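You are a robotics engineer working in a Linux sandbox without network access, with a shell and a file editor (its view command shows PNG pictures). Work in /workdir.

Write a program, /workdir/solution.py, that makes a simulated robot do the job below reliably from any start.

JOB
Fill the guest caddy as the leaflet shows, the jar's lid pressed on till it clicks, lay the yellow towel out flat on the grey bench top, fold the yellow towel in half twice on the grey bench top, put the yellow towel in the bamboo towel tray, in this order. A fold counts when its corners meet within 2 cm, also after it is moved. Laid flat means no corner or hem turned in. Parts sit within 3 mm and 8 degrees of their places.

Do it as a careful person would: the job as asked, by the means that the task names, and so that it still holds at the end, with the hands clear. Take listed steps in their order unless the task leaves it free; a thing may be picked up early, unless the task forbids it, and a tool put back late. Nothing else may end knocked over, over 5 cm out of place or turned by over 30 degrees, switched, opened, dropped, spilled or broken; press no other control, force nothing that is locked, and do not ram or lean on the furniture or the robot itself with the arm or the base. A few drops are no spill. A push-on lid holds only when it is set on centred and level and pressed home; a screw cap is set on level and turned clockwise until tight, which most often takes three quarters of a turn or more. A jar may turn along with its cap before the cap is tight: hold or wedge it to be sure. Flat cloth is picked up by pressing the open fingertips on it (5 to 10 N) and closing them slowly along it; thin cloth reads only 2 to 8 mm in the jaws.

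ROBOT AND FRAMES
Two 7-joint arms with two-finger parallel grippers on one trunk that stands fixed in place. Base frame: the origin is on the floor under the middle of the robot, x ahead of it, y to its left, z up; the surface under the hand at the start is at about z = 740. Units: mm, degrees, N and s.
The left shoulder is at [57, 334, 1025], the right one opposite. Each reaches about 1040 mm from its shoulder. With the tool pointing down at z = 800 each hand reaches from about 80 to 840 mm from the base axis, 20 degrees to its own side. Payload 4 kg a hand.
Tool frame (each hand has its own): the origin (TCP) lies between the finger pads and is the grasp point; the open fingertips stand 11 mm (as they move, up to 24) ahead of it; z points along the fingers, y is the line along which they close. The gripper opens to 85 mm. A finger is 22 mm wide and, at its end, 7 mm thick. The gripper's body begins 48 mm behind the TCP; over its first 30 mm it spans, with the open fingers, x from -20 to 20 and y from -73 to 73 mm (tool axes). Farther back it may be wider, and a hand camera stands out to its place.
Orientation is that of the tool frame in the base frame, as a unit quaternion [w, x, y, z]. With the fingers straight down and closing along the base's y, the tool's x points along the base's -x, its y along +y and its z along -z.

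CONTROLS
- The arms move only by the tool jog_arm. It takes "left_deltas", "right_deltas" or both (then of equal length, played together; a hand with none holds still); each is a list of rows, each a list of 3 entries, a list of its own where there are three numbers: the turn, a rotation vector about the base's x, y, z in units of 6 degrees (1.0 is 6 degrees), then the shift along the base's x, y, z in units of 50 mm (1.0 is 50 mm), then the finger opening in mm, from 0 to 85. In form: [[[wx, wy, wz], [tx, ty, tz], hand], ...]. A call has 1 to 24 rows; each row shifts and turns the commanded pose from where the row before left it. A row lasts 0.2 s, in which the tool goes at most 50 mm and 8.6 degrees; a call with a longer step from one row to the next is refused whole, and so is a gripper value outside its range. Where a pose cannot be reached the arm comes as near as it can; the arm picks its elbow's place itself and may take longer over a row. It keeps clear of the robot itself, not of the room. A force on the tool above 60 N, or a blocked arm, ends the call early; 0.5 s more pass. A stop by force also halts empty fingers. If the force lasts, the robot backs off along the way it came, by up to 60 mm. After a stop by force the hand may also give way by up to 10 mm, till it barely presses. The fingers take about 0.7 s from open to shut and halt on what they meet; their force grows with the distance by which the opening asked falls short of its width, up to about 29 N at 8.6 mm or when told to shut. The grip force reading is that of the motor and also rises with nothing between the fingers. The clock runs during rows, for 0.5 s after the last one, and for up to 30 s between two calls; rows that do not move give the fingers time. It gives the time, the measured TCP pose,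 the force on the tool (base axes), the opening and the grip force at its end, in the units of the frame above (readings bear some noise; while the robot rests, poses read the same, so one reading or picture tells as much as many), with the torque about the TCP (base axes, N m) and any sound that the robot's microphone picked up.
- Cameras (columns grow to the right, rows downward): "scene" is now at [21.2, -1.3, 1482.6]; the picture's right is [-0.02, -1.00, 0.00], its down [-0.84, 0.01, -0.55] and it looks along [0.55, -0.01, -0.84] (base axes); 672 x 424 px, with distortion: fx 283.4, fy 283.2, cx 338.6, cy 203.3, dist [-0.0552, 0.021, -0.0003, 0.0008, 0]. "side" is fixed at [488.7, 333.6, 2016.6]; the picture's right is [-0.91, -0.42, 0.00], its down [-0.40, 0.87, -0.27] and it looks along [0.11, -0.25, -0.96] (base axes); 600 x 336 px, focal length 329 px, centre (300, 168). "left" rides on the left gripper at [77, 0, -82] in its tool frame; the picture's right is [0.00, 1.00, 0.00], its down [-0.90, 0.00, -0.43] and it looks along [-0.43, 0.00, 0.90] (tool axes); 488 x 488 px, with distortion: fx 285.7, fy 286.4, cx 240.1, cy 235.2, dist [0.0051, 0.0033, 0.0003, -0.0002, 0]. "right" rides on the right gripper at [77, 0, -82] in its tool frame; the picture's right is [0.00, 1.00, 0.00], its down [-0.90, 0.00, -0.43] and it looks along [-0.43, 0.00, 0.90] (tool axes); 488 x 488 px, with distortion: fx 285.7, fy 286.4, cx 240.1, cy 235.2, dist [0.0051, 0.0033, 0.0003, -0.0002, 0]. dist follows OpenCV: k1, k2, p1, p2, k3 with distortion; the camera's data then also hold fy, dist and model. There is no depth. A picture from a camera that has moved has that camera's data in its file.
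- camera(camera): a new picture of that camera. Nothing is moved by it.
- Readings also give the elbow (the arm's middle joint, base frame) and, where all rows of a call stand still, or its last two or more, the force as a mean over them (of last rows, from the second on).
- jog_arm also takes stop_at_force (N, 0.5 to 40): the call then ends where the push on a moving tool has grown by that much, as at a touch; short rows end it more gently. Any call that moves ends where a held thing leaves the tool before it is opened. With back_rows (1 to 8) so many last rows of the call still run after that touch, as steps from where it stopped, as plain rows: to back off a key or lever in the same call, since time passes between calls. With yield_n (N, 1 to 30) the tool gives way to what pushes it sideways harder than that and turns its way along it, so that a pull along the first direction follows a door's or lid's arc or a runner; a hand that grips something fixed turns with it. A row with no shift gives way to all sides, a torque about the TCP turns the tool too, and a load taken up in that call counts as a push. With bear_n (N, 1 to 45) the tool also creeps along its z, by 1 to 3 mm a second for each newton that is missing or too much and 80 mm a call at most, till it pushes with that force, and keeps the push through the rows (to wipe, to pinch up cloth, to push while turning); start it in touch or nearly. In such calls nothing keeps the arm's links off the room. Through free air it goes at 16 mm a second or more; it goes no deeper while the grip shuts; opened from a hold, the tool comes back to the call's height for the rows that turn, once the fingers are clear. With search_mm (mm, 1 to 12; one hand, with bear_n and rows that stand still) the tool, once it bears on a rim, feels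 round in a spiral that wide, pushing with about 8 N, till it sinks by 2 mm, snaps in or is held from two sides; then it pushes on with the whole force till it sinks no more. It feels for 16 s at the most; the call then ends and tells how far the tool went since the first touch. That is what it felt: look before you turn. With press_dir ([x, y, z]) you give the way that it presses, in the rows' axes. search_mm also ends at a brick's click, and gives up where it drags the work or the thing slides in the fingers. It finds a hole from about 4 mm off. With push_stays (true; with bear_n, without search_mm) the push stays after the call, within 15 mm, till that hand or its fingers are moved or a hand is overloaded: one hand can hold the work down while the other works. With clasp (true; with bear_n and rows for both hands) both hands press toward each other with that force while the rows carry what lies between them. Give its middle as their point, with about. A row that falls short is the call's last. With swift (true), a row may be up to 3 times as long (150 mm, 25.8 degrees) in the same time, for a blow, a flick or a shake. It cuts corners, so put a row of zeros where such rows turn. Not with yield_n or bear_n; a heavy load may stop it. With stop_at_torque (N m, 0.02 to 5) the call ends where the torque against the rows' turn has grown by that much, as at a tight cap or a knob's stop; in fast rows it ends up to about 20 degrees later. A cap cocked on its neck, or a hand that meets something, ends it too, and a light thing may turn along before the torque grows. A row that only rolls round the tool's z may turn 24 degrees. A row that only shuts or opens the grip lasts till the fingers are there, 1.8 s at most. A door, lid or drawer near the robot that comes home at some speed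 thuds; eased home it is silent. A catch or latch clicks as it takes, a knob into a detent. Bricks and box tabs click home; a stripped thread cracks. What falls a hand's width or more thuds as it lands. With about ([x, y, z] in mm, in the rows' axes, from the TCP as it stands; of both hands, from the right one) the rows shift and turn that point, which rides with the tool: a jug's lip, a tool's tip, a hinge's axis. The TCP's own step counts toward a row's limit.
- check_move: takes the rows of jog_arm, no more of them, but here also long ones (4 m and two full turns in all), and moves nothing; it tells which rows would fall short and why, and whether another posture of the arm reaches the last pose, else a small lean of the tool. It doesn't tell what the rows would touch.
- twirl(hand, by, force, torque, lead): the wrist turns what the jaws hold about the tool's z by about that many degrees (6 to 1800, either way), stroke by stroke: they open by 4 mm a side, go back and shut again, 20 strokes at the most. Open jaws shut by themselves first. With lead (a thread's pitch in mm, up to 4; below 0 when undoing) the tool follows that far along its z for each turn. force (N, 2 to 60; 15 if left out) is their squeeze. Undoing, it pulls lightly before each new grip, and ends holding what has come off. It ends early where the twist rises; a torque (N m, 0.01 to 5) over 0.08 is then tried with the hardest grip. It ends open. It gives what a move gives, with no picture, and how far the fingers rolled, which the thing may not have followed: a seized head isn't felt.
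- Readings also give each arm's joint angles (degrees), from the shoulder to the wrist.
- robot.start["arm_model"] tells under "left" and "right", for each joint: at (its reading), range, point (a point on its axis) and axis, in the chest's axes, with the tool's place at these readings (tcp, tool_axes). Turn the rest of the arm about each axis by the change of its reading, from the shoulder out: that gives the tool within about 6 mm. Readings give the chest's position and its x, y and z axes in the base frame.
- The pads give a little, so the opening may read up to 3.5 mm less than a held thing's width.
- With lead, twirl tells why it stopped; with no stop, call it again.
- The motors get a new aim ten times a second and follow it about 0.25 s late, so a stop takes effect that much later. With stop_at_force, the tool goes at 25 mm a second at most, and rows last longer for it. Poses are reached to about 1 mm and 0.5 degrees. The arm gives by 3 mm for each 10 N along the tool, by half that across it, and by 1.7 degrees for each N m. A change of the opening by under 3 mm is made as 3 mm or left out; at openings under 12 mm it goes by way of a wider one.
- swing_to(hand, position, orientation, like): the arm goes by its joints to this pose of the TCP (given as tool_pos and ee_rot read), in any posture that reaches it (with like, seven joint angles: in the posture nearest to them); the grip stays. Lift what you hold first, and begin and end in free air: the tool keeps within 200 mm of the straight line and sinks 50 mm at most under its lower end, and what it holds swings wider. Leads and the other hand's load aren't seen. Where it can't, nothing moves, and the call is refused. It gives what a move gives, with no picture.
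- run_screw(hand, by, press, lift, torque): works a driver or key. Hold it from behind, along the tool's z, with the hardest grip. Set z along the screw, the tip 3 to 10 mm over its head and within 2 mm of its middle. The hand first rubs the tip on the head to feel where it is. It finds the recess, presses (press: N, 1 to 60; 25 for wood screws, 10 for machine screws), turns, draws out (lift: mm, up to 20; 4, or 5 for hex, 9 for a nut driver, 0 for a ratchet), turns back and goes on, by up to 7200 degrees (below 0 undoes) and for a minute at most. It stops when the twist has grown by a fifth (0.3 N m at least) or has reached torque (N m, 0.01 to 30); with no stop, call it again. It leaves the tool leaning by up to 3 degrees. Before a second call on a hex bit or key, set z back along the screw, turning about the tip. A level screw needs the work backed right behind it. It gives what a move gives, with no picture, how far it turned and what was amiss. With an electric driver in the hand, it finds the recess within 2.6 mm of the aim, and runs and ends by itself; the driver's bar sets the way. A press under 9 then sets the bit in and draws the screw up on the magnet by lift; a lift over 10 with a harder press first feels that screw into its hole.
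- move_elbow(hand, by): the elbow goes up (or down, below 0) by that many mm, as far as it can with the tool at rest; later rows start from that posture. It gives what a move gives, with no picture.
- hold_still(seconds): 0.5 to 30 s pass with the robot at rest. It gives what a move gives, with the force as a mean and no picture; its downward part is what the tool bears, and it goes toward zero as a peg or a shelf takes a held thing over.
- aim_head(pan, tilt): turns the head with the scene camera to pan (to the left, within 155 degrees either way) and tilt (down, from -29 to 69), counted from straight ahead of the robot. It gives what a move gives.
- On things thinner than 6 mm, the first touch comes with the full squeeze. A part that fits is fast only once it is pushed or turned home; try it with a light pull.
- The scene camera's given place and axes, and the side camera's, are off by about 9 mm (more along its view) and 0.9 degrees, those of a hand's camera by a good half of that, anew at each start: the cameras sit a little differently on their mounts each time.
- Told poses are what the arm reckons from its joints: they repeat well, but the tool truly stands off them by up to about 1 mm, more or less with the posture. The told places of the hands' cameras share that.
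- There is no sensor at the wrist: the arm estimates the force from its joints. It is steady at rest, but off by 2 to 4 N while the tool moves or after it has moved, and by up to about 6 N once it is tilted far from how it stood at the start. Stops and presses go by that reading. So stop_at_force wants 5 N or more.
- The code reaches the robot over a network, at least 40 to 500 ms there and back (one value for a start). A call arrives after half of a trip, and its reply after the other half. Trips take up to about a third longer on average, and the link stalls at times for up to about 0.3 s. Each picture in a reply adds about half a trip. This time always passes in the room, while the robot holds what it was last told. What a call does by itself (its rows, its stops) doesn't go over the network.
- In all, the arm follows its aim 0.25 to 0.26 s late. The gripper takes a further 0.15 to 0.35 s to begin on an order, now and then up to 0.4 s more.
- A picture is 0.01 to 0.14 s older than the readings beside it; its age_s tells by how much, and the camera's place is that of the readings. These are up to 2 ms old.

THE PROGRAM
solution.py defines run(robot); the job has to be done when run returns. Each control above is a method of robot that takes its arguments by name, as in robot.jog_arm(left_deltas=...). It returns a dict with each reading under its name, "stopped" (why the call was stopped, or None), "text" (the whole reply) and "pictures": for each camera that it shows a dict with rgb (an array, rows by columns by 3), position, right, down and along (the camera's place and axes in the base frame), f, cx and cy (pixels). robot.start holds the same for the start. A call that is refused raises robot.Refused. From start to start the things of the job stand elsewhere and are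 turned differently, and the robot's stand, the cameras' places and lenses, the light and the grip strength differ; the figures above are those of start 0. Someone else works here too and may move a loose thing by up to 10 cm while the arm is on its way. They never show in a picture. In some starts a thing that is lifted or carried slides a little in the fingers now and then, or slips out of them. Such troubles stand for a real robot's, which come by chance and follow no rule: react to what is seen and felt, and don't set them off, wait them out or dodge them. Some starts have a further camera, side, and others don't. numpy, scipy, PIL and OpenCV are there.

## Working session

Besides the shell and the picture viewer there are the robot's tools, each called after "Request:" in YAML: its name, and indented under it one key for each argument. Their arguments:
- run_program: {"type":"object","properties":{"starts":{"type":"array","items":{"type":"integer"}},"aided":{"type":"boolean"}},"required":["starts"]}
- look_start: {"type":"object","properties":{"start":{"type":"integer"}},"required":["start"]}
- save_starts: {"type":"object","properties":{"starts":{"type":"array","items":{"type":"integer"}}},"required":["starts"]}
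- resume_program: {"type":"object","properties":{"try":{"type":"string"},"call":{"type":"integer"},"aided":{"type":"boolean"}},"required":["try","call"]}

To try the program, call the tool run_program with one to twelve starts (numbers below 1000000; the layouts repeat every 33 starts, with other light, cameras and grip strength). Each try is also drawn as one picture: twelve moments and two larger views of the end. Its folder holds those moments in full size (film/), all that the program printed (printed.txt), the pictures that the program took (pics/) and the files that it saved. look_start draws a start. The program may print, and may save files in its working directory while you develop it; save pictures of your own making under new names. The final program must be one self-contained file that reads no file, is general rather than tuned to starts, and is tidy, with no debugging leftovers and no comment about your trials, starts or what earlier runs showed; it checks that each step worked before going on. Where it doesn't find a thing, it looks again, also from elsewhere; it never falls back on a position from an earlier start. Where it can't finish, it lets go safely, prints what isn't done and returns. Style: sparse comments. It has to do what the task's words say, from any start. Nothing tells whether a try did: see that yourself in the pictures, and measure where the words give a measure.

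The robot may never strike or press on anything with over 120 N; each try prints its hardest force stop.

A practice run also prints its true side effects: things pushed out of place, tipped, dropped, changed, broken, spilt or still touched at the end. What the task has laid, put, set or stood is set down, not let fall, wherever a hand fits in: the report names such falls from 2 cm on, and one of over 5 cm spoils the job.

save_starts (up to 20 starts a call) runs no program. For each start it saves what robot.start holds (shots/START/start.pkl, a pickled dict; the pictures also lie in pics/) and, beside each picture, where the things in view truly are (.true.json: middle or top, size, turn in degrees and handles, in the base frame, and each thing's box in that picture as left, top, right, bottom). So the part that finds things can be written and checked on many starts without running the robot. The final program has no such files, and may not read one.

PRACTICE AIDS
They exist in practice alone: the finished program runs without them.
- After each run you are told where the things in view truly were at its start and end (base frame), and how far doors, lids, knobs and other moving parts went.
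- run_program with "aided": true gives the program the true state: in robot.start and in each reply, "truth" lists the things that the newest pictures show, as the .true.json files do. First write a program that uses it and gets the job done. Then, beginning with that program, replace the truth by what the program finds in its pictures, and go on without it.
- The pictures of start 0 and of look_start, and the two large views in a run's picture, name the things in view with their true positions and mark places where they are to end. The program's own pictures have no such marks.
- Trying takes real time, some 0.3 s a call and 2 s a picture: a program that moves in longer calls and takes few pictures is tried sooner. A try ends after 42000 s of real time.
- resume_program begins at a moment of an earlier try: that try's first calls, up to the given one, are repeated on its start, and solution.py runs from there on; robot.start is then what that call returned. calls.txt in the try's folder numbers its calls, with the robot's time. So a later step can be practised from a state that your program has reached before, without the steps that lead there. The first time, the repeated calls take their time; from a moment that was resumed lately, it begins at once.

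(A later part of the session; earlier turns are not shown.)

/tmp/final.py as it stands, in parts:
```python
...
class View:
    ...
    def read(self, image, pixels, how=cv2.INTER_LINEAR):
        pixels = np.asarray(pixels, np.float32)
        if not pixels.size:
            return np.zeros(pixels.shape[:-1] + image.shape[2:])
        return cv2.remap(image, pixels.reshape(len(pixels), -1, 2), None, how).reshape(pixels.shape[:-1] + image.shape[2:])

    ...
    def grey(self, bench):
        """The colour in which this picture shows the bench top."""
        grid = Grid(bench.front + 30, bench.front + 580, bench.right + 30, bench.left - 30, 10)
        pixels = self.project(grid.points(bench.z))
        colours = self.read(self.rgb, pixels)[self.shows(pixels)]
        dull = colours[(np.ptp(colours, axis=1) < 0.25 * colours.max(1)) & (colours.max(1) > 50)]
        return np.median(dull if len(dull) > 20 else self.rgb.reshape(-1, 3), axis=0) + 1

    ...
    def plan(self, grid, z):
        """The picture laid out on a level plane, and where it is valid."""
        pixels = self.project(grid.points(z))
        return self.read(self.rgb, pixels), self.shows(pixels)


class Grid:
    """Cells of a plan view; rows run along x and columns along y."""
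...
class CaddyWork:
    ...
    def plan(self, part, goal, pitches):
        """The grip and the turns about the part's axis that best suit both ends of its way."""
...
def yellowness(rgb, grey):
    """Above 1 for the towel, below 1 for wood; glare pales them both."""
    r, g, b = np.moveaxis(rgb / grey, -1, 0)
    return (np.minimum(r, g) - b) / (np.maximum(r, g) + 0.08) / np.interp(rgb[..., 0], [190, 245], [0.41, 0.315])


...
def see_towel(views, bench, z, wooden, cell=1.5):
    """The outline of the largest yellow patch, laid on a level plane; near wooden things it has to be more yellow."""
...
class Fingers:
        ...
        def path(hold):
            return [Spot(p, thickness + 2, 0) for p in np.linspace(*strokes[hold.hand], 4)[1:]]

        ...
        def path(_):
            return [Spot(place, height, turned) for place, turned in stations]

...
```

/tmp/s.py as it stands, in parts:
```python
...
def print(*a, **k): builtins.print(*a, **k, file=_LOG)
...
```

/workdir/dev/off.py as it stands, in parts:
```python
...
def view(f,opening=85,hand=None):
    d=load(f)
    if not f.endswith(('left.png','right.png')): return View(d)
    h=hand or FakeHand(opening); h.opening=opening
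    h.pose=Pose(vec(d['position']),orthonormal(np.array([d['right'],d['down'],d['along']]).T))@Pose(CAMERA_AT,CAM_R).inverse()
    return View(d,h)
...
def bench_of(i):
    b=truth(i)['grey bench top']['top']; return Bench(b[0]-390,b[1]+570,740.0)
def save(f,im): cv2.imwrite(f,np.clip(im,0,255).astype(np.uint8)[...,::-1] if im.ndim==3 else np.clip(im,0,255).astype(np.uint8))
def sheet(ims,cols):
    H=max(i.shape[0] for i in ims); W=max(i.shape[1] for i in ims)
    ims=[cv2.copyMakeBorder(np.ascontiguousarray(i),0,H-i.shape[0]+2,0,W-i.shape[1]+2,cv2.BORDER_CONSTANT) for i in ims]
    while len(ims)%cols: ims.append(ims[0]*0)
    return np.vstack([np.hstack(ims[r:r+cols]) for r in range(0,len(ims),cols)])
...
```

```bash
cd /workdir; cat dev/p20_vision.py dev/p25_bench.py dev/p90_main.py dev/x53.py dev/off.py; sed -n 1,200p dev/p10_core.py
```

```text
# ---------------------------------------------------------------- pictures

def block(x, y, z):
    return np.array(list(itertools.product(x, y, z)), float)


def gripper_blocks(opening, knuckle_width=20):
    """Corners of convex parts that enclose the gripper, in the tool frame."""
    half, tip = opening / 2, tip_ahead(opening)
    parts = [block((-21, 21), (-45, 45), (-80, -46)), block((-38, 38), (-45, 45), (-150, -80))]
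    for s in (-1, 1):
        knuckle = block((-knuckle_width, knuckle_width), (s * half, s * (half + 27)), (tip - 52, tip - 40))
        parts.append(np.vstack([block((-11, 11), (s * half, s * (half + 8)), (tip,)),
                                block((-11, 11), (s * half, s * (half + 14)), (tip - 40,))]))
        parts.append(np.vstack([knuckle, block((-20, 20), (s * 10, s * (62 + half / 4)), (-80,))]))
    return parts


class View:
    """A picture and the geometry of its camera."""

    def __init__(self, picture, hand=None):
        self.rgb = picture["rgb"].astype(np.float32)
        self.told = Pose(vec(picture["position"]),
                         orthonormal(np.array([picture["right"], picture["down"], picture["along"]]).T))
        self.focal = vec(picture["f"], picture.get("fy", picture["f"]))
        self.centre = vec(picture["cx"], picture["cy"])
        self.dist = vec(picture.get("dist", np.zeros(5)))
        self.hand = hand
        self.free = np.ones(self.rgb.shape[:2], np.uint8)
        if hand:
            self.tool = hand.pose
            for part in gripper_blocks(hand.opening):
                self.hide(self.tool.apply(part), 14)

    def camera(self, mount=None):
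        if self.hand is None:
            return self.told
        mount = self.hand.mount if mount is None else mount
        return self.told @ Pose(mount[:3], turn(mount[3:], 1))

    def project(self, points, mount=None):
        eye = self.camera(mount)
        local = (np.asarray(points, float) - eye.p) @ eye.R
        x, y = np.moveaxis(np.clip(local[..., :2] / np.maximum(local[..., 2:], 5), -2.5, 2.5), -1, 0)
        k1, k2, p1, p2, _ = self.dist
        r = x * x + y * y
        gain = 1 + k1 * r + k2 * r * r
        bent = [x * gain + 2 * p1 * x * y + p2 * (r + 2 * x * x), y * gain + p1 * (r + 2 * y * y) + 2 * p2 * x * y]
        return np.stack(bent, -1) * self.focal + self.centre

    def hide(self, points, margin=2):
        hull = cv2.convexHull(self.project(points).round().astype(np.int32))
        cv2.fillPoly(self.free, [hull], 0)
        cv2.polylines(self.free, [hull], True, 0, margin)

    def read(self, image, pixels, how=cv2.INTER_LINEAR):
        pixels = np.asarray(pixels, np.float32)
        if not pixels.size:
            return np.zeros(pixels.shape[:-1] + image.shape[2:])
        return cv2.remap(image, pixels.reshape(len(pixels), -1, 2), None, how).reshape(pixels.shape[:-1] + image.shape[2:])

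    def shows(self, pixels):
        inside = ((pixels > 3) & (pixels < np.array(self.free.shape[::-1]) - 4)).all(-1)
        return inside & (self.read(self.free, pixels, cv2.INTER_NEAREST) > 0)

    def grey(self, bench):
        """The colour in which this picture shows the bench top."""
        grid = Grid(bench.front + 30, bench.front + 580, bench.right + 30, bench.left - 30, 10)
        pixels = self.project(grid.points(bench.z))
        colours = self.read(self.rgb, pixels)[self.shows(pixels)]
        dull = colours[(np.ptp(colours, axis=1) < 0.25 * colours.max(1)) & (colours.max(1) > 50)]
        return np.median(dull if len(dull) > 20 else self.rgb.reshape(-1, 3), axis=0) + 1

    def chroma(self):
        """Hue and saturation as a point in the plane, with the bench's grey at its origin."""
        hue, saturation, _ = cv2.split(cv2.cvtColor(cv2.blur(self.rgb, (3, 3)) / self.hand.grey, cv2.COLOR_RGB2HSV))
        return np.dstack(cv2.polarToCart(saturation, hue, angleInDegrees=True))

    def edge_distances(self):
        """For each of 8 directions, how many pixels away the nearest edge runs that way."""
        smooth = cv2.GaussianBlur(self.rgb, (0, 0), 0.8)
        dx, dy = cv2.Sobel(smooth, -1, 1, 0), cv2.Sobel(smooth, -1, 0, 1)
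        channel = (dx ** 2 + dy ** 2).argmax(2)[..., None]
        dx, dy = (np.take_along_axis(d, channel, 2)[..., 0] for d in (dx, dy))
        edges = cv2.Canny(dx.astype(np.int16), dy.astype(np.int16), 12, 24, L2gradient=True) > 0
        direction = np.degrees(np.arctan2(dy, dx)) + 90
        return np.array([cv2.distanceTransform((~edges | (np.abs(wrap(direction - 22.5 * i, 180)) > 24)).astype(np.uint8),
                                               cv2.DIST_L2, 3) for i in range(8)])

    def edge_match(self, pixels, tangents, slack):
        """How well edges run through the pixels, give or take slack times the tangents' length."""
        direction = np.round(np.arctan2(tangents[..., 1], tangents[..., 0]) * 8 / np.pi).astype(int) % 8
        column, row = np.moveaxis(np.clip(pixels + 0.5, 0, np.array(self.free.shape[::-1]) - 1).astype(int), -1, 0)
        tolerance = 1 + 0.7 * slack * np.median(np.linalg.norm(tangents[0], axis=-1))
        return 1 / (1 + (self.edge_distances[direction, row, column] / tolerance) ** 2)

    def trace(self, pose, contour, mount=None):
        """A contour's pixels and normals, and which of them are in sight."""
        pixels = self.project(pose.apply(contour[:, :3]), mount)
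        normals = (self.project(pose.apply(contour[:, :3] + contour[:, 3:]), mount) - pixels) @ [[0, -1], [1, 0]]
        return pixels, normals / (np.linalg.norm(normals, axis=1, keepdims=True) + 1e-9), self.shows(pixels[None])[0]

    def nearest_edges(self, pixels, normals, reach):
        """The strongest edge within reach along each normal, and whether there is one."""
        steps = np.arange(-reach - 0.75, reach + 0.76, 0.25)
        probes = pixels[:, None] + steps[:, None] * normals[:, None]
        profile = sum(self.read(self.rgb, probes + side * normals[:, None, ::-1] * [1, -1], cv2.INTER_CUBIC) for side in (-1, 0, 1))
        slope = np.linalg.norm(profile[:, 4:] - profile[:, :-4], axis=2) / 3
        before, here, after = slope[:, :-2], slope[:, 1:-1], slope[:, 2:]
        peaks = here * ((here >= before) & (here >= after)) / (1 + (steps[3:-3] / reach) ** 2)
        at = np.arange(len(pixels)), peaks.argmax(1)
        between = 0.125 * (before[at] - after[at]) / np.minimum(before[at] - 2 * here[at] + after[at], -1e-6)
        return pixels + normals * (steps[3:-3][at[1]] + between)[:, None], peaks[at] > 3

    def plan(self, grid, z):
        """The picture laid out on a level plane, and where it is valid."""
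        pixels = self.project(grid.points(z))
        return self.read(self.rgb, pixels), self.shows(pixels)


class Grid:
    """Cells of a plan view; rows run along x and columns along y."""

    def __init__(self, x0, x1, y0, y1, cell):
        self.origin, self.cell = vec(x0, y0), cell
        self.shape = int((x1 - x0) / cell) + 1, int((y1 - y0) / cell) + 1

    def place(self, cells):
        return self.origin + np.asarray(cells, float) * self.cell

    def points(self, z):
        return np.dstack([self.place(np.dstack(np.indices(self.shape))), np.full(self.shape, z)])


def find_bench(views, near=None, z=740.0):
    """The bench, from the shadow lines at the foot of its side walls and the drop at its front edge."""
    grid = Grid(30, 900, -900, 900, 3)
    depth, width = 160, round((BENCH_WIDTH + 2 * WALL_GAP) / 3)
    sides = fronts = 0
    for view in views:
        slack = 6 if view.hand else 45
        rgb, valid = view.plan(grid, z)
        light = cv2.GaussianBlur(np.log(rgb.mean(2) + 10), (0, 0), 1.2)
        valid = cv2.erode(valid.astype(np.uint8), np.ones((15, 15)))
        lines = np.cumsum(valid * np.clip(np.minimum(np.roll(light, 7, 1), np.roll(light, -7, 1)) - light, 0, 0.2), 0)
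        drops = np.cumsum(valid * np.clip(np.roll(light, -2, 0) - np.roll(light, 2, 0), -0.4, 0.4), 1)
        lines = gaussian_filter1d(maximum_filter1d(lines[depth:] - lines[:-depth], slack // 3 + 1, 1), slack / 6 + 1, 1)
        sides += lines[:, width:] + lines[:, :-width]
        fronts += gaussian_filter1d((drops[:, width:] - drops[:, :-width])[:-depth], slack / 12 + 0.5, 0)
    places = grid.place(np.dstack(np.indices(sides.shape))) + [FRONT_LIP, BENCH_WIDTH + WALL_GAP]
    barred = 0 if near is None else 1e6 * (np.abs(places - [near.front, near.left]).max(2) > 45)
    column = (3 * sides + fronts - barred).max(0).argmax()
    return Bench(*places[(fronts - barred)[:, column].argmax(), column], z)


# ---------------------------------------------------------------- the job

def run(robot):
    rig, towel = Rig(robot), None
    undone = "filling the caddy, then laying out, folding and putting away the towel"
    try:
        rig.leave_walls()
        caddy = CaddyWork(rig)
        caddy.fill()
        undone = "laying out, folding and putting away the towel"
        towel = TowelWork(rig, caddy.caddy)
        persist(towel.prepare, 2)
        folded = persist(towel.fold, 4, towel.let_go)
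        undone = "putting the towel in the tray"
        towel.stow(folded)
        print(f"All steps are done; the towel's top layer stops about {towel.shortfall:.0f} mm short of the corner.")
    except Exception as trouble:
        print(f"Not done: {undone} ({trouble}).")
        with contextlib.suppress(Trouble):
            if towel:
                towel.let_go()
            for hand in rig.hands:
                hand.park()
MOCK='V' in os.environ
IX=[0,3,2,1]
def corners(): return np.array(TRUTH['yellow towel']['own_corners'],float)
_score=score
def score(tag):
    if tag=='landed' and not MOCK:
        f=corners()[IX]; ac=unit((f[0]-f[3])*[1,1,0]); A=np.array([[ac[1],-ac[0],0],ac,Z]); l,r=A@(f[1]-f[0]),A@(f[2]-f[3])
        print('OFFS L %+.1f %+.1f %+.1f R %+.1f %+.1f %+.1f'%(*l,*r),'yaw %.1f'%(heading(ac)-90-BERTH_YAW))
    else:
        _score(tag)
        if tag in ('slid','tray'): layers(tag,0)
_halve=TowelWork.halve
def halve(w,quad):
    if not MOCK: IX[:]=[int(np.linalg.norm(corners()[:,:2]-p,axis=1).argmin()) for p in quad.points]
    return _halve(w,quad)
TowelWork.halve=halve
def layers(tag,yaw,*more):
    if MOCK: return
    c=corners()[IX]; t=TRUTH['bamboo towel tray']; tc=vec(t.get('centre',t.get('top'))); r=(c[1:]-c[0])@turn(Z,yaw)
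    print('LAY',tag.ljust(7),' '.join('%+3.0f%+3.0f%+3.0f,'%tuple(p) for p in r),'S%2.0f'%max(norm((a-b)[:2]) for a in c for b in c),'L1',(c[0]-tc*[1,1,0]).astype(int),'top',TRUTH['yellow towel']['top_z'],*more)
def tighten(w,quad,opening,force,stroke=12):
    far,corner,right,_=quad.points; hand=w.right; back=quad.yaw-90
    pinch=Pinch(corner+22*flat(quad.yaw)+(7+opening/2)*flat(back),back,17,opening,6.5,force=force)
    hold,=w.reach(lambda _:[Spot(pinch.p,20,back)],{hand:pinch})
    hand.stay(6,bear_n=force,**PRESS)
    steps=np.linspace(0,1,4)[1:]
    w.rig.play({hand:[(hand.pose.shifted(-went*stroke/2*toward(back)),opening-shut*stroke) for went,shut in zip([0,*steps,1,1],[*steps,1,1,1])]},bear_n=force,**PRESS)
    w.withdraw(hand)
    outline=w.measure(corner+60*flat(back)+85*flat(quad.yaw),quad.yaw-50,230,12); quad=outline.quad(quad.yaw)
    layers('t%d/%d'%(opening,force),quad.yaw,'sh',round(outline.shortfall(quad)))
    return quad
_stow=TowelWork.stow
def stow(w,quad):
    layers('fold2',quad.yaw,'sh',round(w.shortfall))
    for opening,force in (((36,6),(36,10)),((52,6),(36,6)),((36,10),))[START%3]:
        try: quad=tighten(w,quad,opening,force)
        except Trouble as e: print('tighten',e); w.let_go()
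    _stow(w,quad)
TowelWork.stow=stow
CAP=1180
# offline helpers: load the parts of the program and saved pictures
import sys,json,glob,os,pickle,re
for part in sorted(glob.glob('/workdir/dev/p[1-8][0-9]_*.py')): exec(compile(open(part).read(),part,'exec'))
np.set_printoptions(precision=2, suppress=True, linewidth=200)
CAM_R=np.array([[0,1,0],[-np.cos(np.radians(25.5)),0,-np.sin(np.radians(25.5))],[-np.sin(np.radians(25.5)),0,np.cos(np.radians(25.5))]]).T
class FakeHand:
    def __init__(s,opening=85,mount=None,bench=None): s.bench=bench; s.rig=s; s.opening=opening; s.mount=np.zeros(6) if mount is None else mount
def load(f):
    d=json.load(open(f[:-4]+'.json')); d['rgb']=cv2.imread(f)[:,:,::-1].copy(); return d
def view(f,opening=85,hand=None):
    d=load(f)
    if not f.endswith(('left.png','right.png')): return View(d)
    h=hand or FakeHand(opening); h.opening=opening
    h.pose=Pose(vec(d['position']),orthonormal(np.array([d['right'],d['down'],d['along']]).T))@Pose(CAMERA_AT,CAM_R).inverse()
    return View(d,h)
def truth(i):
    T={}
    for f in glob.glob(f'/workdir/shots/{i%33}/pics/*.true.json'):
        for t in json.load(open(f))['things']: T[t['name']]=t
    return T
def bench_of(i):
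    b=truth(i)['grey bench top']['top']; return Bench(b[0]-390,b[1]+570,740.0)
def save(f,im): cv2.imwrite(f,np.clip(im,0,255).astype(np.uint8)[...,::-1] if im.ndim==3 else np.clip(im,0,255).astype(np.uint8))
def sheet(ims,cols):
    H=max(i.shape[0] for i in ims); W=max(i.shape[1] for i in ims)
    ims=[cv2.copyMakeBorder(np.ascontiguousarray(i),0,H-i.shape[0]+2,0,W-i.shape[1]+2,cv2.BORDER_CONSTANT) for i in ims]
    while len(ims)%cols: ims.append(ims[0]*0)
    return np.vstack([np.hstack(ims[r:r+cols]) for r in range(0,len(ims),cols)])
def draw_outline(v,o,b,z=743,box=None,s=1.2,extra=()):
    lo,hi=(o.rim.min(0)-40,o.rim.max(0)+40) if box is None else map(np.array,box)
    g=Grid(lo[0],hi[0],lo[1],hi[1],1/s); im=np.ascontiguousarray(np.clip(v.plan(g,z)[0],0,255).astype(np.uint8)[::-1,::-1])
    px=lambda p:(int(round((hi[1]-p[1])*s)),int(round((hi[0]-p[0])*s)))
    for p,bl in zip(o.rim[::3],o.blind[::3]): cv2.circle(im,px(p),0,(255,0,255) if bl else (0,0,0),-1)
    for c in o.corners:
        for sd in c.sides: cv2.line(im,px(c.p),px(c.p+sd),(0,0,255),1)
        cv2.line(im,px(c.p),px(c.p+28*c.inward),(255,0,0),1); cv2.putText(im,'%d'%c.angle,px(c.p-14*c.inward),0,.45,(255,0,0),1)
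    for p in extra: cv2.circle(im,px(p),3,(0,160,0),-1)
    return im

NAMES={'green bottle':'green shampoo bottle','yellow bottle':'yellow conditioner bottle','blue bottle':'blue shower gel bottle','pink bottle':'pink body milk bottle','jar':'cotton pad jar','tumbler':'white tumbler','soap dish':'guest soap dish','soap':'lavender soap bar','lid':'wooden jar lid','caddy':'walnut guest caddy','towel tray':'bamboo towel tray'}
def overlay(v,items,s=2,box=None):
    im=cv2.resize(np.clip(v.rgb,0,255).astype(np.uint8),None,fx=s,fy=s,interpolation=cv2.INTER_CUBIC); pts=[]
    for sh,p in items:
        q,n,vis=v.trace(p,sh.contour(p,v)); pts.append(q)
        for a,ok in zip((q+.5)*s-.5,vis): cv2.circle(im,tuple(np.round(a).astype(int)),1 if s>2 else 0,(255,0,0) if ok else (0,0,255),-1)
    if box:
        c=np.clip((np.vstack(pts).mean(0)*s).astype(int),box//2,488*s-box//2); im=im[c[1]-box//2:c[1]+box//2,c[0]-box//2:c[0]+box//2]
    return im[::-1,::-1]
"""Fills the guest caddy, then lays out, folds and puts away the yellow towel.

Lengths are in mm and angles in degrees, in the base frame unless a name says otherwise.
"""
import contextlib
import copy
import functools
import itertools
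from collections import namedtuple

import cv2
import numpy as np
from scipy.ndimage import gaussian_filter1d, maximum_filter1d, minimum_filter1d
from scipy.optimize import least_squares
from scipy.spatial.transform import Rotation

X, Y, Z = np.eye(3)
DOWN = np.diag([-1.0, 1.0, -1.0])
BENCH_WIDTH, BENCH_DEPTH, WALL_GAP, FRONT_LIP = 1140.0, 780.0, 17.0, 11.0
CAMERA_AT = np.array([77.0, 0.0, -82.0])
JOINT_STEP = 10.0
PRESS = {"press_dir": [0, 0, -1]}
TOOL_BALLS = np.array([[0, 0, -260, 48], [0, 0, -210, 46], [0, 0, -165, 46], [0, 0, -120, 42], [0, 30, -70, 36],
                       [0, -30, -70, 36], [0, 22, -20, 22], [0, -22, -20, 22], [0, 14, 10, 15], [0, -14, 10, 15],
                       [82, 0, -93, 32], [52, 24, -180, 28], [52, -24, -180, 28]], float)


class Trouble(Exception):
    """A step did not work out."""


def persist(step, tries, mend=lambda: None):
    """Repeats a step till it works, mending things after each failure."""
    for left in reversed(range(tries)):
        try:
            return step()
        except Trouble as trouble:
            report("Trouble", trouble)
            mend()
            if not left:
                raise


# ---------------------------------------------------------------- geometry

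def vec(*parts):
    return np.hstack(parts).astype(float)


def norm(v):
    return float(np.linalg.norm(v))


def unit(v):
    return np.asarray(v, float) / max(norm(v), 1e-9)


def turn(axis, degrees):
    return cv2.Rodrigues(np.asarray(axis, float) * np.radians(degrees))[0]


def rotvec(R):
    return Rotation.from_matrix(R).as_rotvec(degrees=True)


def heading(v):
    return float(np.degrees(np.arctan2(v[1], v[0])))


def toward(degrees):
    return turn(Z, degrees) @ X


def wrap(degrees, period=360.0):
    return (degrees + period / 2) % period - period / 2


def orthonormal(M):
    u, _, v = np.linalg.svd(M)
    return u @ v


def facing(yaw, pitch=0.0):
    """Tool axes with the camera behind a hand that faces yaw; pitch swings the fingers forward."""
    return turn(Z, yaw) @ turn(Y, -pitch) @ DOWN


def tip_ahead(opening):
    return float(np.interp(opening, [0, 20, 40, 60, 85], [24, 24, 22.5, 19, 11]))


class Pose(namedtuple("Pose", "p R")):
    def __matmul__(self, other):
        return Pose(self.p + self.R @ other.p, self.R @ other.R)

    def inverse(self):
        return Pose(-self.R.T @ self.p, self.R.T)

    def apply(self, points):
        return np.asarray(points, float) @ self.R.T + self.p

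    def shifted(self, by):
        return Pose(self.p + by, self.R)

    def at_height(self, z):
        return Pose(vec(self.p[:2], z), self.R)

    def blend(self, other, t):
        return Pose(self.p + t * (other.p - self.p), turn(rotvec(other.R @ self.R.T), t) @ self.R)

    def steps_to(self, other, step, angle):
        return max(norm(other.p - self.p) / step, norm(rotvec(other.R @ self.R.T)) / angle)

    @property
    def yaw(self):
        return heading(self.R[:, 0])


def standing(x, y, z, yaw=0.0):
    return Pose(vec(x, y, z), turn(Z, yaw))


# ---------------------------------------------------------------- arms

class Chain:
    """Kinematics of one arm."""

    def __init__(self, model, chest):
        self.limits = np.array(model["range"], float)
        self.at = np.array(model["at"], float)
        self.points = np.array(model["point"], float) + chest
        self.axes = np.array([unit(a) for a in model["axis"]])
        self.tool = Pose(vec(model["tcp"]) + chest, orthonormal(np.array(model["tool_axes"]).T))
        self.upright, points, axes = self.forward(np.zeros(7))
        self.signs = np.sign(axes.sum(1))
        self.shoulder = vec(points[0, :2], points[1, 2])
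        self.lengths = np.diff(vec(points[1::2, 2], self.upright.p[2]))

    def forward(self, q):
        R, t, points, axes = np.eye(3), np.zeros(3), [], []
        for point, axis, angle in zip(self.points, self.axes, q - self.at):
            points.append(R @ point + t)
            axes.append(R @ axis)
            R = R @ turn(axis, angle)
            t = points[-1] - R @ point
        return Pose(t, R) @ self.tool, np.array(points), np.array(axes)

    def settle(self, q, goal, rounds):
        """Least joint motion onto a pose, as the arm's own controller makes it."""
        for _ in range(rounds):
            pose, points, axes = self.forward(q)
            error = np.concatenate([goal.p - pose.p, 300 * cv2.Rodrigues(goal.R @ pose.R.T)[0].ravel()])
            if norm(error) < 1:
                break
            J = np.vstack([np.cross(axes, pose.p - points).T, 300 * axes.T])
            q = q + np.degrees(J.T @ np.linalg.solve(J @ J.T + 50 * np.eye(6), error))
        return q, norm(error)

    def follow(self, q, poses):
        """Joint angles along straight moves through the poses, or None if out of reach."""
        track, here = [q], self.forward(q)[0]
        for goal in poses:
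            count = int(here.steps_to(goal, 40, 10)) + 1
            for i in range(count):
                q, error = self.settle(q, here.blend(goal, (i + 1) / count), 5)
                if error > 3:
                    return None
                track.append(q)
            here = goal
        return track

    def stations(self, q, poses):
        """Joint angles at each of the poses in turn."""
        return [q := self.follow(q, [pose])[-1] for pose in poses]

    def postures(self, goal):
        """Joint angles that reach a pose, for several places of the elbow."""
        upper, fore, hand = self.lengths
        wrist = goal.p - hand * goal.R[:, 2] - self.shoulder
        span = norm(wrist)
        if not 240 < span < upper + fore - 0.5:
            return
        along = wrist / span
        up = unit(Z - along * along[2])
        foot = (upper ** 2 - fore ** 2 + span ** 2) / (2 * span)
        for swivel in range(-75, 76, 15):
            elbow = along * foot + turn(along, swivel) @ up * np.sqrt(upper ** 2 - foot ** 2)
            u, f = unit(elbow), unit(wrist - elbow)
            bend = np.degrees(np.arccos(np.clip(u @ f, -1, 1)))
            x = unit(f - u * (u @ f))
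            shoulder = np.column_stack([x, np.cross(u, x), u])
            rest = (shoulder @ turn(Y, bend)).T @ goal.R @ self.upright.R.T
            for a, b in itertools.product(self.twists(shoulder), self.twists(rest)):
                q = wrap(vec(a, bend, b) * self.signs)
                if self.margin(q) > 0 and abs(q[0]) < 120 and abs(q[2]) < 130:
                    q, error = self.settle(q, goal, 8)
                    if error < 3:
                        yield q

    @staticmethod
```

```bash
cd /workdir; sed -n 200,507p dev/p10_core.py; cat dev/dev_common.py dev/x8.py
```

```text
    @staticmethod
    def twists(R):
        a = vec(heading(R[:2, 2]), np.degrees(np.arccos(np.clip(R[2, 2], -1, 1))), heading((-R[2, 0], R[2, 1])))
        return a, a * [1, -1, 1] + [180, 0, 180]

    def margin(self, q):
        return min((q - self.limits[:, 0]).min(), (self.limits[:, 1] - q).min())

    def body(self, q):
        """Balls (x, y, z, radius) that stand for the arm and its gripper."""
        pose, points, _ = self.forward(q)
        links = np.vstack([np.linspace(self.shoulder, points[3], 7)[:-1], np.linspace(points[3], points[5], 6)])
        return np.vstack([np.c_[links, np.full(12, 48.0)], np.c_[pose.apply(TOOL_BALLS[:, :3]), TOOL_BALLS[:, 3]]])


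def apart(a, b):
    return float((np.linalg.norm(a[:, None, :3] - b[:, :3], axis=2) - a[:, 3:] - b[:, 3]).min())


class Hand:
    """One arm and its gripper."""

    def __init__(self, rig, name):
        self.rig, self.name = rig, name
        self.side = 1 if name == "left" else -1
        self.chain = Chain(rig.state["arm_model"][name], vec(rig.state["chest position"]))
        self.grip = 85.0 if self.opening > 80 else 0.0
        self.mount, self.grey = np.zeros(6), None

    def reading(self, key):
        return self.rig.state[f"{self.name}_{key}"]

    @property
    def pose(self):
        w, x, y, z = self.reading("ee_rot")
        return Pose(vec(self.reading("tool_pos")), Rotation.from_quat([x, y, z, w]).as_matrix())

    @property
    def joints(self):
        return vec(self.reading("joint angles"))

    @property
    def opening(self):
        return self.reading("opening")

    @property
    def force(self):
        return vec(self.reading("contact_force"))

    def awkwardness(self, q):
        bench = self.rig.bench
        pose, points, _ = self.chain.forward(q)
        elbow, wrist = points[3], points[5]
        gap = min(*bench.room([elbow, wrist, *pose.apply([[0, 0, -150], CAMERA_AT])]) - [50, 46, 42, 25],
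                  min(elbow[2], wrist[2]) - bench.z - 100)
        balls = pose.apply(TOOL_BALLS[:, :3])
        near = min([(shape.distance(at, balls) - TOOL_BALLS[:, 3]).min() for shape, at in self.rig.obstacles], default=np.inf)
        return (max(0, 40 - gap) ** 2 / 120 + max(0, 18 - near) ** 2 / 25
                + max(0, 14 - self.chain.margin(q)) ** 2 / 12 + max(0, 10 - abs(q[1])) / 10
                + max(0, 210 - norm(elbow[:2])) / 10 + max(0, 130 - self.side * elbow[1]) / 40)

    def strain(self, track):
        """How awkward a run of postures is, not counting a way out of the first; from 10 on it is not safe."""
        if track is None:
            return np.inf
        costs = [self.awkwardness(q) for q in track]
        while len(costs) > 1 and costs[1] < costs[0] + 0.05:
            del costs[0]
        jump = np.abs(np.diff(track, axis=0)).max() if len(track) > 1 else 0
        return max(costs) + max(0, jump - 22) / 3

    def eased(self, pose, axis=None):
        """The pose, leant about the fingertips just enough to be well within reach."""
        upper, fore, hand = self.chain.lengths
        tips = pose.apply([0, 0, 24])
        axis = unit(np.cross(tips - self.chain.shoulder, Z)) if axis is None else axis
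        for lean in sorted(range(-60, 80, 2), key=abs):
            R = turn(axis, lean) @ pose.R
            wrist = tips - (hand + 24) * R[:, 2] - self.chain.shoulder
            span = norm(wrist)
            if 290 < span < 708:
                inner = np.degrees(np.arccos((span ** 2 + fore ** 2 - upper ** 2) / (2 * span * fore)))
                forearm = turn(unit(np.cross(Z, wrist)), inner) @ unit(wrist)
                if forearm @ R[:, 2] > np.cos(np.radians(103)):
                    return Pose(tips - 24 * R[:, 2], R)
        return pose

    def clear(self, track):
        """Whether a run of postures keeps away from the other arm as it stands."""
        other = self.rig.other(self)
        there = other.chain.body(other.joints)
        gaps = [apart(self.chain.body(q), there) for q in track]
        return min(gaps) > min(12, gaps[0] - 2)

    def ways(self, poses, limit=10.0):
        """Strain and first joint angles of the ways through the poses, best first."""
        found = []
        for q in self.chain.postures(poses[0]):
            if (q[5] > -25 or self.joints[5] < 0) and self.awkwardness(q) < limit:
                strain = max(self.awkwardness(q), self.strain(self.chain.follow(q, poses[1:])))
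                if strain < limit:
                    found.append((strain, q))
        return sorted(found, key=lambda way: way[0] + norm(way[1] - self.joints) / 400)

    def can_swing(self, a, b):
        track = [a + (b - a) * t for t in np.linspace(0, 1, int(np.abs(b - a).max() / 10) + 2)]
        places = np.array([self.chain.forward(q)[0].p for q in track])
        line = np.linspace(places[0], places[-1], len(places))
        return (self.strain(track) < 10 and self.clear(track) and (places - line)[:, 2].min() > -20
                and np.linalg.norm(places - line, axis=1).max() < 70)

    def swing(self, goal, q):
        x, y, z, w = Rotation.from_matrix(goal.R).as_quat()
        self.rig.call("swing_to", hand=self.name, position=goal.p.tolist(), orientation=[w, x, y, z], like=q.tolist())
        if self.rig.stopped:
            raise Trouble(self.rig.stopped)

    def swing_route(self, a, b, depth=3):
        """Postures that keep a swing from a to b near the straight line."""
        if self.can_swing(a, b):
            return [b]
        if depth == 0:
            return None
        middle = (a + b) / 2
        place = (self.chain.forward(a)[0].p + self.chain.forward(b)[0].p) / 2
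        middle, error = self.chain.settle(middle, Pose(place, self.chain.forward(middle)[0].R), 12)
        if error > 3:
            return None
        first, second = self.swing_route(a, middle, depth - 1), self.swing_route(middle, b, depth - 1)
        return first and second and first + second

    def route(self, goal, then=(), heed=True):
        """Strain, arrival posture and swings (none for a straight move) of the best way to a pose."""
        # A turn of half a circle could go either way round, so it is left to a swing.
        track = self.chain.follow(self.joints, [goal]) if norm(rotvec(goal.R @ self.pose.R.T)) < 174 else None
        best = np.inf, None, []
        if track is not None and (not heed or self.clear(track)):
            best = max(self.strain(track), self.strain(self.chain.follow(track[-1], then))), track[-1], []
        for strain, q in self.ways([goal, *then], min(10, best[0] - 1.5)) if best[0] > 2 else ():
            swings = self.swing_route(self.joints, q) if heed else [q]
            if swings:
                return strain + 1.5, q, swings
        return best

    def travel(self, goal, then=(), grip=None):
        """Goes through free air to a pose, in a posture that also suits the poses after it."""
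        strain, _, swings = self.route(goal, then)
        if strain >= 10:
            raise Trouble(f"the {self.name} hand has no safe way to {goal.p.round()}")
        for q in swings:
            self.swing(goal if q is swings[-1] else self.chain.forward(q)[0], q)
        if not swings:
            self.move(goal, grip=grip)
        elif grip is not None:
            self.set_grip(grip)

    def move(self, *poses, grip=None, **options):
        if grip is not None:
            self.grip = float(grip)
        self.rig.move({self: poses}, **options)

    def shift(self, by, **options):
        self.move(self.pose.shifted(by), **options)

    def home_in(self, goal, within=0.45, tries=5):
        for _ in range(tries):
            if norm((self.pose.p - goal.p)[:2]) < within and self.pose.steps_to(goal, 1.5, 0.5) < 1:
                return
            self.move(goal)

        if opening != self.grip:
            self.grip = float(opening)
            self.stay(1)

    def stay(self, rows, **options):
        self.rig.play({self: [(self.pose, self.grip)] * rows}, **options)

    def park(self):
        self.travel(self.eased(Pose(self.rig.bench.at(170, self.side * 360, 280), facing(self.side * 80))))

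    def look(self):
        view = View(self.rig.picture(self.name), self)
        if self.grey is None:
            self.grey = view.grey(self.rig.bench)
        return view

    def look_at(self, target, yaw, pitch, distance):
        """Takes a picture with a point in the middle of the part that the fingers leave free."""
        for aside, more in itertools.product((0, -25, 25, -50, 50), (0, 12, -12, 24)):
            R = facing(yaw + aside, pitch + more)
            pose = Pose(target - R @ (CAMERA_AT + distance * turn(Y, -10) @ Z), R)
            if self.route(pose)[0] < 5:
                self.travel(pose, grip=85)
                return self.look()
        raise Trouble(f"the {self.name} hand cannot look at {target.round()}")


class Rig:
    """The robot, with its newest readings."""

    def __init__(self, robot):
        self.robot = robot
        self.state = dict(robot.start)
        self.stopped, self.sounds = None, []
        self.hands = self.left, self.right = Hand(self, "left"), Hand(self, "right")
        self.views = [View(picture) for name, picture in self.state["pictures"].items() if name not in ("left", "right")]
        self.bench, self.obstacles = find_bench(self.views), []

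    def leave_walls(self):
        for hand in self.hands:
            if self.bench.room(hand.pose.p) < 120:
                hand.shift(hand.side * Y * (self.bench.room(hand.pose.p) - 120))

    def resurvey(self, views):
        self.views += views
        self.bench = find_bench(self.views, self.bench)
        report("bench", vars(self.bench))

    def call(self, control, **arguments):
        try:
            reply = getattr(self.robot, control)(**arguments)
        except self.robot.Refused as refusal:
            raise Trouble(f"{control} was refused: {refusal}") from refusal
        self.state.update(reply)
        self.stopped = reply.get("stopped")
        if reply.get("heard"):
            self.sounds.append(str(reply["heard"]))
        return reply

    def picture(self, camera):
        return self.call("camera", camera=camera)["pictures"][camera]

    def wait(self, seconds):
        self.call("hold_still", seconds=seconds)

    def other(self, hand):
        return self.left if hand is self.right else self.right

    def play(self, tracks, **options):
        """Plays a list of (pose, opening) for each hand, one entry to a row."""
        rows = {}
        for hand, track in tracks.items():
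            before = [hand.pose] + [pose for pose, _ in track]
            rows[f"{hand.name}_deltas"] = [
                [(rotvec(b.R @ a.R.T) / 6).tolist(), ((b.p - a.p) / 50).tolist(), float(np.clip(opening, 0, 85))]
                for a, (b, opening) in zip(before, track)]
            hand.grip = float(track[-1][1])
        for first in range(0, len(track), 24):
            self.call("jog_arm", **{key: value[first:first + 24] for key, value in rows.items()}, **options)
            if self.stopped:
                break

    def move(self, paths, step=40.0, angle=8.0, may_stop=False, roughly=False, **options):
        """Moves the hands together, in straight lines through equally many poses."""
        paths = {hand: [hand.pose, *path] for hand, path in paths.items()}
        legs = [max(path[i].steps_to(path[i + 1], step, angle) for path in paths.values())
                for i in range(len(next(iter(paths.values()))) - 1)]
        marks = np.cumsum([0, *np.maximum(legs, 1e-6)])

        def pose_at(hand, time):
            t = np.interp(time, marks, np.arange(len(marks)))
            i = min(int(t), len(legs) - 1)
            return paths[hand][i].blend(paths[hand][i + 1], t - i)

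        # Rows that ask for fast joints make the arm throw its elbow outward, so they are shortened.
        times = np.linspace(0, marks[-1], int(np.ceil(marks[-1])) + 1)
        effort = np.ones(len(times) - 1)
        for hand in paths:
            track = [hand.joints]
            for time in times[1:]:
                track.append(hand.chain.settle(track[-1], pose_at(hand, time), 5)[0])
            effort = np.maximum(effort, np.abs(np.diff(track, axis=0)).max(1) / JOINT_STEP)
        spent = np.cumsum([0, *np.minimum(effort, 4)])
        times = np.interp(np.linspace(0, spent[-1], int(np.ceil(spent[-1] - 1e-6)) + 1)[1:], spent, times)
        self.play({hand: [(pose_at(hand, time), hand.grip) for time in times] for hand in paths}, **options)
        if self.stopped and not may_stop and "stop_at_force" not in options:
            raise Trouble(self.stopped)
        short = {hand: path[-1:] for hand, path in paths.items() if hand.pose.steps_to(path[-1], 15, 6) > 1}
        if short and not (self.stopped or roughly or "bear_n" in options):
            self.move(short, step, angle, may_stop, True, **options)
            for hand, (goal,) in short.items():
                if not self.stopped and hand.pose.steps_to(goal, 15, 6) > 1:
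                    raise Trouble(f"the {hand.name} hand fell short of {goal.p.round()}")


class Bench:
    """The bench top, which has walls at its sides and back."""

    def __init__(self, front, left, z):
        self.front, self.left, self.z = front, left, z

    @property
    def right(self):
        return self.left - BENCH_WIDTH

    @property
    def middle(self):
        return self.left - BENCH_WIDTH / 2

    def at(self, x, y, height=0.0):
        return vec(self.front + x, self.middle + y, self.z + height)

    def room(self, points):
        """How far points are from the walls, and from whatever leans on the back one."""
        x, y, z = np.transpose(points)
        back = self.front + np.minimum(BENCH_DEPTH, 585 + 0.7 * (z - self.z))
        return np.minimum(BENCH_WIDTH / 2 - abs(y - self.middle), back - x)

np.set_printoptions(precision=1, suppress=True, linewidth=200, legacy='1.25')
import os, pickle, builtins, traceback
_LOG = open('log.txt', 'w', buffering=1) if 'runs' in os.getcwd() else None
def print(*a, **k): builtins.print(*a, **k, file=_LOG)
START = int(os.environ.get('N') or (os.getcwd().split('start')[-1].split('_')[0] if 'start' in os.getcwd() else 0))
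def resumed(robot):
    if 'arm_model' not in robot.start:
        first = pickle.load(open(f'/workdir/shots/{START % 33}/start.pkl', 'rb'))
        robot.start = {**first, **robot.start, 'resumed': True}
    import glob, json
    for f in glob.glob(f'/workdir/shots/{START % 33}/pics/*.true.json'):
        for t in json.load(open(f))['things']: TRUTH[t['name']] = t
def guarded(f):
    def run(robot):
        resumed(robot)
        try: f(robot)
        except Exception:
            print(traceback.format_exc()); builtins.print(traceback.format_exc()[-200:])
    return run
_call = Rig.call
TRUTH = {}
import time as _time
_T0 = _time.time(); print('wall clock', _T0)
def _predict(h, rows):
    p, q, big = h.pose, h.joints, 0
    for w, t, g in rows:
        p = Pose(p.p + 50 * np.array(t), turn(w, 6) @ p.R)
        n = h.chain.settle(q, p, 6)[0]; big = max(big, np.abs(n - q).max()); q = n
    return q, big
def _logged(self, control, **a):
    pred = {h: _predict(h, a[h.name + '_deltas']) for h in self.hands if h.name + '_deltas' in a}
    r = _call(self, control, **a)
    for h, (q, big) in pred.items():
        if not r['stopped'] and np.abs(q - h.joints).max() > 6: print('   ELBOW?', h.name, 'predicted', q.round(), 'step', round(big, 1))
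    self.n = getattr(self, 'n', 0) + 1
    for t in r.get('truth', []): TRUTH[t['name']] = t
    if control == 'camera':
        t = TRUTH.get('yellow towel')
        print(f'#{self.n} camera', a['camera'], (str(t['own_corners']).replace('.0',''), t['lies_open'], t['top_z']) if t and SHOW_TOWEL else '')
    else:
        hs = [h for h in self.hands if h.name + '_deltas' in a or a.get('hand') == h.name] or self.hands
        o = {k: v for k, v in a.items() if k not in ('left_deltas', 'right_deltas', 'position', 'orientation', 'like', 'hand')}
        extra = {k: v for k, v in r.items() if not k.startswith(('left_', 'right_', 'chest', 'head', 'truth', 'pictures', 'text', 'time_s', 'stopped')) and 'joints allow' not in k}
        print(f'#{self.n} {control[:5]} t={r["time_s"]} w={_time.time()-_T0:.0f}', o or '', *[f'{h.name[0]} {h.pose.p} j{np.round(h.joints).astype(int)} F{h.force} o{h.opening}' for h in hs], (r['stopped'] or '')[:110], extra or '')
    if r.get('time_s', 0) > CAP: raise RuntimeError('time cap')
    return r
CAP = 1e9
Rig.call = _logged
SHOW_TOWEL = False
def truth_bench(robot):
    for t in robot.start.get('truth', []): TRUTH[t['name']] = t
    b = TRUTH['grey bench top']['top']
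    return Bench(b[0] - 390, b[1] + 570, 740.0)
def note(view, o):
    if o is None: return print('   no outline')
    print('   outline area %.0f' % o.area, 'blind %.2f' % o.blind.mean(), *['%s a%d s%d/%d' % (c.p.round(), c.angle, norm(c.sides[0]), norm(c.sides[1])) for c in o.corners])

NAMES={'green bottle':'green shampoo bottle','yellow bottle':'yellow conditioner bottle','blue bottle':'blue shower gel bottle','pink bottle':'pink body milk bottle','jar':'cotton pad jar','tumbler':'white tumbler','soap dish':'guest soap dish','soap':'lavender soap bar','lid':'wooden jar lid','caddy':'walnut guest caddy','towel tray':'bamboo towel tray'}
def report(what, *a):
    a=list(a)
    if a and isinstance(a[0],Shape):
        sh,s=a[:2]; t=TRUTH.get(NAMES[sh.name],{}); c=s.pose.apply(sh.size*Z/2)
        a[:2]=[sh.name,c,'yaw %.1f'%s.pose.yaw if sh.period else '','q %.2f %.2f %.2f'%tuple(s[1:]),'err',c-vec(t.get('centre',t.get('top',[0,0,0]))),'tilt',t.get('tilt'),'|']
    print('  >',what,*a)
DROPS={}
def inject(w):
    if START not in DROPS: return
    name,frac=DROPS[START]; ins=w.insert; done=[]
    def insert(part,transfer,held):
        if part.name==name and not done:
            done.append(1); h=w.hand; seat=spun(w.seat(part),transfer.spin_to); goal=w.lifted(seat@held.inverse(),seat); a=h.pose
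            n=int(a.steps_to(goal,30,7))+2
            w.rig.play({h:[(a.blend(goal,(i+1)/n),0 if i+3<frac*n else transfer.grip.width+12) for i in range(min(n,int(frac*n)+2))]}); h.set_grip(0); print('INJECTED drop')
            raise Trouble('dropped')
        ins(part,transfer,held)
    w.insert=insert
def caddy_score():
    c=TRUTH[NAMES['caddy']]; cp=standing(*c['centre'][:2],740,c['yaw']); out=[]
    for part in PARTS:
        t=TRUTH[NAMES[part.name]]; d=cp.inverse().apply(t['centre'])-part.middle(SEATS[part][0])
        dy=wrap(t['yaw']-c['yaw'],180) if part.period else 0
        if norm(d[:2])>2.2 or abs(d[2])>1.6 or t['tilt']>3 or abs(dy)>4: out.append((part.name,d.round(1),t['tilt'],dy))
    print('SCORE caddy t',RIG[0].state['time_s'],out or 'all in')
RIG=[]
def do_caddy(robot):
    rig=Rig(robot); RIG.append(rig); b=TRUTH['grey bench top']['top']; print('true bench',b[0]-390,b[1]+570,vars(rig.bench)); rig.leave_walls()
    w=CaddyWork(rig); inject(w)
    try: w.fill()
    except Trouble as e: print('GAVE UP',e)
    rig.picture('left'); caddy_score(); return w
@guarded
def run(robot): do_caddy(robot)
CAP=560
```

```bash
cd /workdir; cat > /tmp/a.py <<'E'
exec(open('dev/off.py').read())
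b=bench_of(1079)
ims=[]
fs=sorted(glob.glob('runs/077_start1079/pics/*_right.png'))
fs=[f for f in fs if 285<=int(os.path.basename(f)[:3])<=340]
for f in fs:
    v=view(f); g=v.grey(b)
    grid=Grid(b.front-60,b.front+720,b.right,b.left,3)
    rgb,valid=v.plan(grid,743); s=yellowness(rgb,g)*valid
    m=s>0.65
    o=see_towel([v],b,743,[])
    print(os.path.basename(f),g.round(),'area>0.65',m.sum()*9,'pct',np.percentile(s[m],[10,50,90,99]) if m.any() else None,'>1',(s>1).sum()*9,'rgb',np.median(rgb[m],0) if m.any() else None,o and round(o.area))
    if len(ims)<8 and (o is None or len(ims)<1): ims.append(cv2.resize(v.rgb,None,fx=.6,fy=.6))
save('/tmp/a.png',sheet(ims,4))
E
python3 /tmp/a.py
```

```text
292_right.png [186. 201. 209.] area>0.65 163098 pct [0.69 0.84 0.94 0.97] >1 441 rgb [235.38 200.59 128.89] None
294_right.png [192. 207. 215.] area>0.65 135729 pct [0.72 0.89 0.99 1.1 ] >1 9999 rgb [245.22 208.31 132.66] 101758
296_right.png [188. 203. 212.] area>0.65 134937 pct [0.68 0.81 0.89 0.92] >1 0 rgb [228.39 195.05 125.11] None
298_right.png [187. 201. 209.] area>0.65 107847 pct [0.84 0.92 1.07 1.14] >1 23679 rgb [237.92 200.03 121.13] 100454
301_right.png [198. 213. 222.] area>0.65 164322 pct [0.72 0.88 0.99 1.02] >1 11610 rgb [249.   212.19 136.53] 115153
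311_right.png [223. 241. 252.] area>0.65 24525 pct [0.85 0.91 1.06 1.31] >1 8262 rgb [249.19 210.88 132.45] 23976
316_right.png [227. 244. 255.] area>0.65 21303 pct [0.86 0.93 1.08 1.32] >1 7578 rgb [252.56 213.31 132.02] 20764
323_right.png [186. 201. 210.] area>0.65 90387 pct [0.67 0.81 0.93 1.01] >1 1125 rgb [223.28 190.16 121.72] None
325_right.png [186. 201. 210.] area>0.65 76356 pct [0.72 0.87 0.98 1.06] >1 2394 rgb [232.79 197.07 123.64] None
328_right.png [209. 226. 236.] area>0.65 109773 pct [0.7  0.81 1.   1.07] >1 11448 rgb [241.73 206.38 134.54] 54378
330_right.png [186. 200. 209.] area>0.65 54693 pct [0.69 0.92 1.01 1.13] >1 6201 rgb [226.58 189.99 109.47] 42831
333_right.png [182. 197. 206.] area>0.65 99927 pct [0.67 0.8  0.92 0.96] >1 558 rgb [222.   189.46 120.47] None
335_right.png [189. 204. 213.] area>0.65 79533 pct [0.7  0.83 0.97 1.04] >1 1764 rgb [231.69 197.89 126.15] None
337_right.png [189. 205. 214.] area>0.65 96462 pct [0.67 0.77 0.9  0.95] >1 162 rgb [221.05 188.34 123.25] None
339_right.png [201. 217. 226.] area>0.65 62712 pct [0.81 0.98 1.08 1.19] >1 27198 rgb [253.84 213.88 128.19] 56242
```

```bash
cd /workdir; cp dev/p55_towel.py dev/old13_p55.py; cp dev/p50_cloth.py dev/old13_p50.py; cp dev/p40_outline.py dev/old13_p40.py; grep -n -B7 -A1 'cannot be taken' runs/077_start1076/log.txt | cut -c1-260 | head -24; grep -m3 -n 'bench' runs/077_start1076/log.txt | cut -c1-200; grep 'bench {' runs/077_start1076/log.txt | tail -1; grep '> tray' runs/077_start1076/log.txt | head -1;  grep '> caddy' runs/077_start1076/log.txt | tail -1; for r in runs/077_*; do grep -A1 -h '> span \[' $r/log.txt | cut -c1-220; done
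```

```text
501-#341 swing t=709.7 w=4814  r [ 444.5 -159.9 1070. ] j[-15  15 -47  90   8  72  22] F[0.6 0.8 0.5] o23.6  
502-#342 jog_a t=711.6 w=4821  r [ 444.6 -159.9 1069.9] j[-15  15 -47  90   8  72  22] F[0.7 0.8 0.5] o85.2  
503-#343 camera right ('[[452, -9, 743], [281, -250, 744], [278, -231, 747], [456, 6, 759]]', 0.53, 763.0)
504-   outline area 60330 blind 0.00 [ 288. -250.] a120 s162/14 [ 441. -347.] a95 s291/164 [ 611. -111.] a97 s49/290 [456.  12.] a91 s294/183 [ 282. -227.] a115 s16/294
505-  > fold1 [[611, -111], [456, 12], [283, -229], [441, -347]] [198. 297. 198. 291.] 14
506-SCORE fold1 t 711.6 open 0.53 top 763.0 spread 310 pairs [16, 19] [[452, -9, 743], [281, -250, 744], [278, -231, 747], [456, 6, 759]]
507-  > span [456.6  13.2] [ 271.2 -237.5] 311.8 [296.  296.1]
508:  > Trouble the towel cannot be taken there
509-#344 jog_a t=716.6 w=4840  l [ 382.3  353.4 1019.7] j[-32   6 -30 107   3  68 101] F[ 0.5 -1.4 -0.1] o23.6  
2:true bench 210.0 560.0 {'front': 212.0, 'left': 554.0, 'z': 740.0}
31:  > bench {'front': 212.0, 'left': 557.0, 'z': 740.0}
349:  > bench {'front': 212.0, 'left': 563.0, 'z': 740.0}
  > bench {'front': 212.0, 'left': 563.0, 'z': 740.0}
  > tray towel tray [ 637.8 -448.8  754. ] yaw -179.9 q 0.66 0.73 0.90 err [7.8 1.2 8. ] tilt None |
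  > caddy caddy [499.7 117.7 753. ] yaw -115.5 q 0.94 0.63 0.31 err [-0.3 -0.3  0. ] tilt 0 | [-0.2  0.2  0. ] 0.95 [-0.2  0.2  0. ]
  > span [455.2   7.1] [ 274.3 -249.7] 314.1 [293.6 298.8]
  > plan 4.3 [('right', 90, 0, 78, array([ 430. , -320.3])), ('left', -90, 16, 78, array([ 311.5, -236.8]))]
  > span [434.6   4.3] [ 263.9 -255.9] 311.1 [296.9 296.2]
  > plan 2.3 [('right', 90, 0, 78, array([ 421.9, -321.3])), ('left', -90, 0, 78, array([ 300.7, -241.7]))]
  > span [439.3   3. ] [ 265.9 -258.3] 313.6 [297.  295.4]
  > plan 3.5 [('right', 90, 0, 78, array([ 423.6, -324.5])), ('left', -90, 0, 78, array([ 302.8, -244.4]))]
  > span [438.4  -2.7] [ 278. -269.] 310.9 [296.9 296.8]
  > plan 3.4 [('right', 90, 0, 78, array([ 438.4, -328.2])), ('left', -90, 0, 78, array([ 314.2, -253.4]))]
  > span [440.9   5.2] [ 266.7 -251.6] 310.3 [297.2 298. ]
  > plan 2.4 [('right', 90, 0, 78, array([ 423.7, -319.4])), ('left', -90, 0, 78, array([ 303.7, -238. ]))]
  > span [427.1  -3.6] [ 258.9 -265.5] 311.3 [294.8 294.4]
  > plan 3.0 [('right', 90, 0, 78, array([ 417.6, -329.3])), ('left', -90, 0, 78, array([ 295.6, -251. ]))]
  > span [442.8   3.4] [ 281.6 -259.5] 308.4 [297.8 298.7]
  > plan 3.6 [('right', 90, 0, 78, array([ 441.5, -320.1])), ('left', -90, 0, 78, array([ 317.9, -244.3]))]
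  > span [440.7   6.7] [ 267.7 -253. ] 312.0 [296.9 297.7]
  > plan 3.4 [('right', 90, 0, 78, array([ 425.3, -319.5])), ('left', -90, 0, 78, array([ 304.6, -239.1]))]
  > span [456.6  13.2] [ 271.2 -237.5] 311.8 [296.  296.1]
  > Trouble the towel cannot be taken there
  > span [446.4  13.6] [ 257.7 -236.9] 313.6 [299.7 296.9]
  > plan 1.9 [('right', 90, 0, 78, array([ 411.1, -312.4])), ('left', -90, 0, 78, array([ 295.3, -225.2]))]
```

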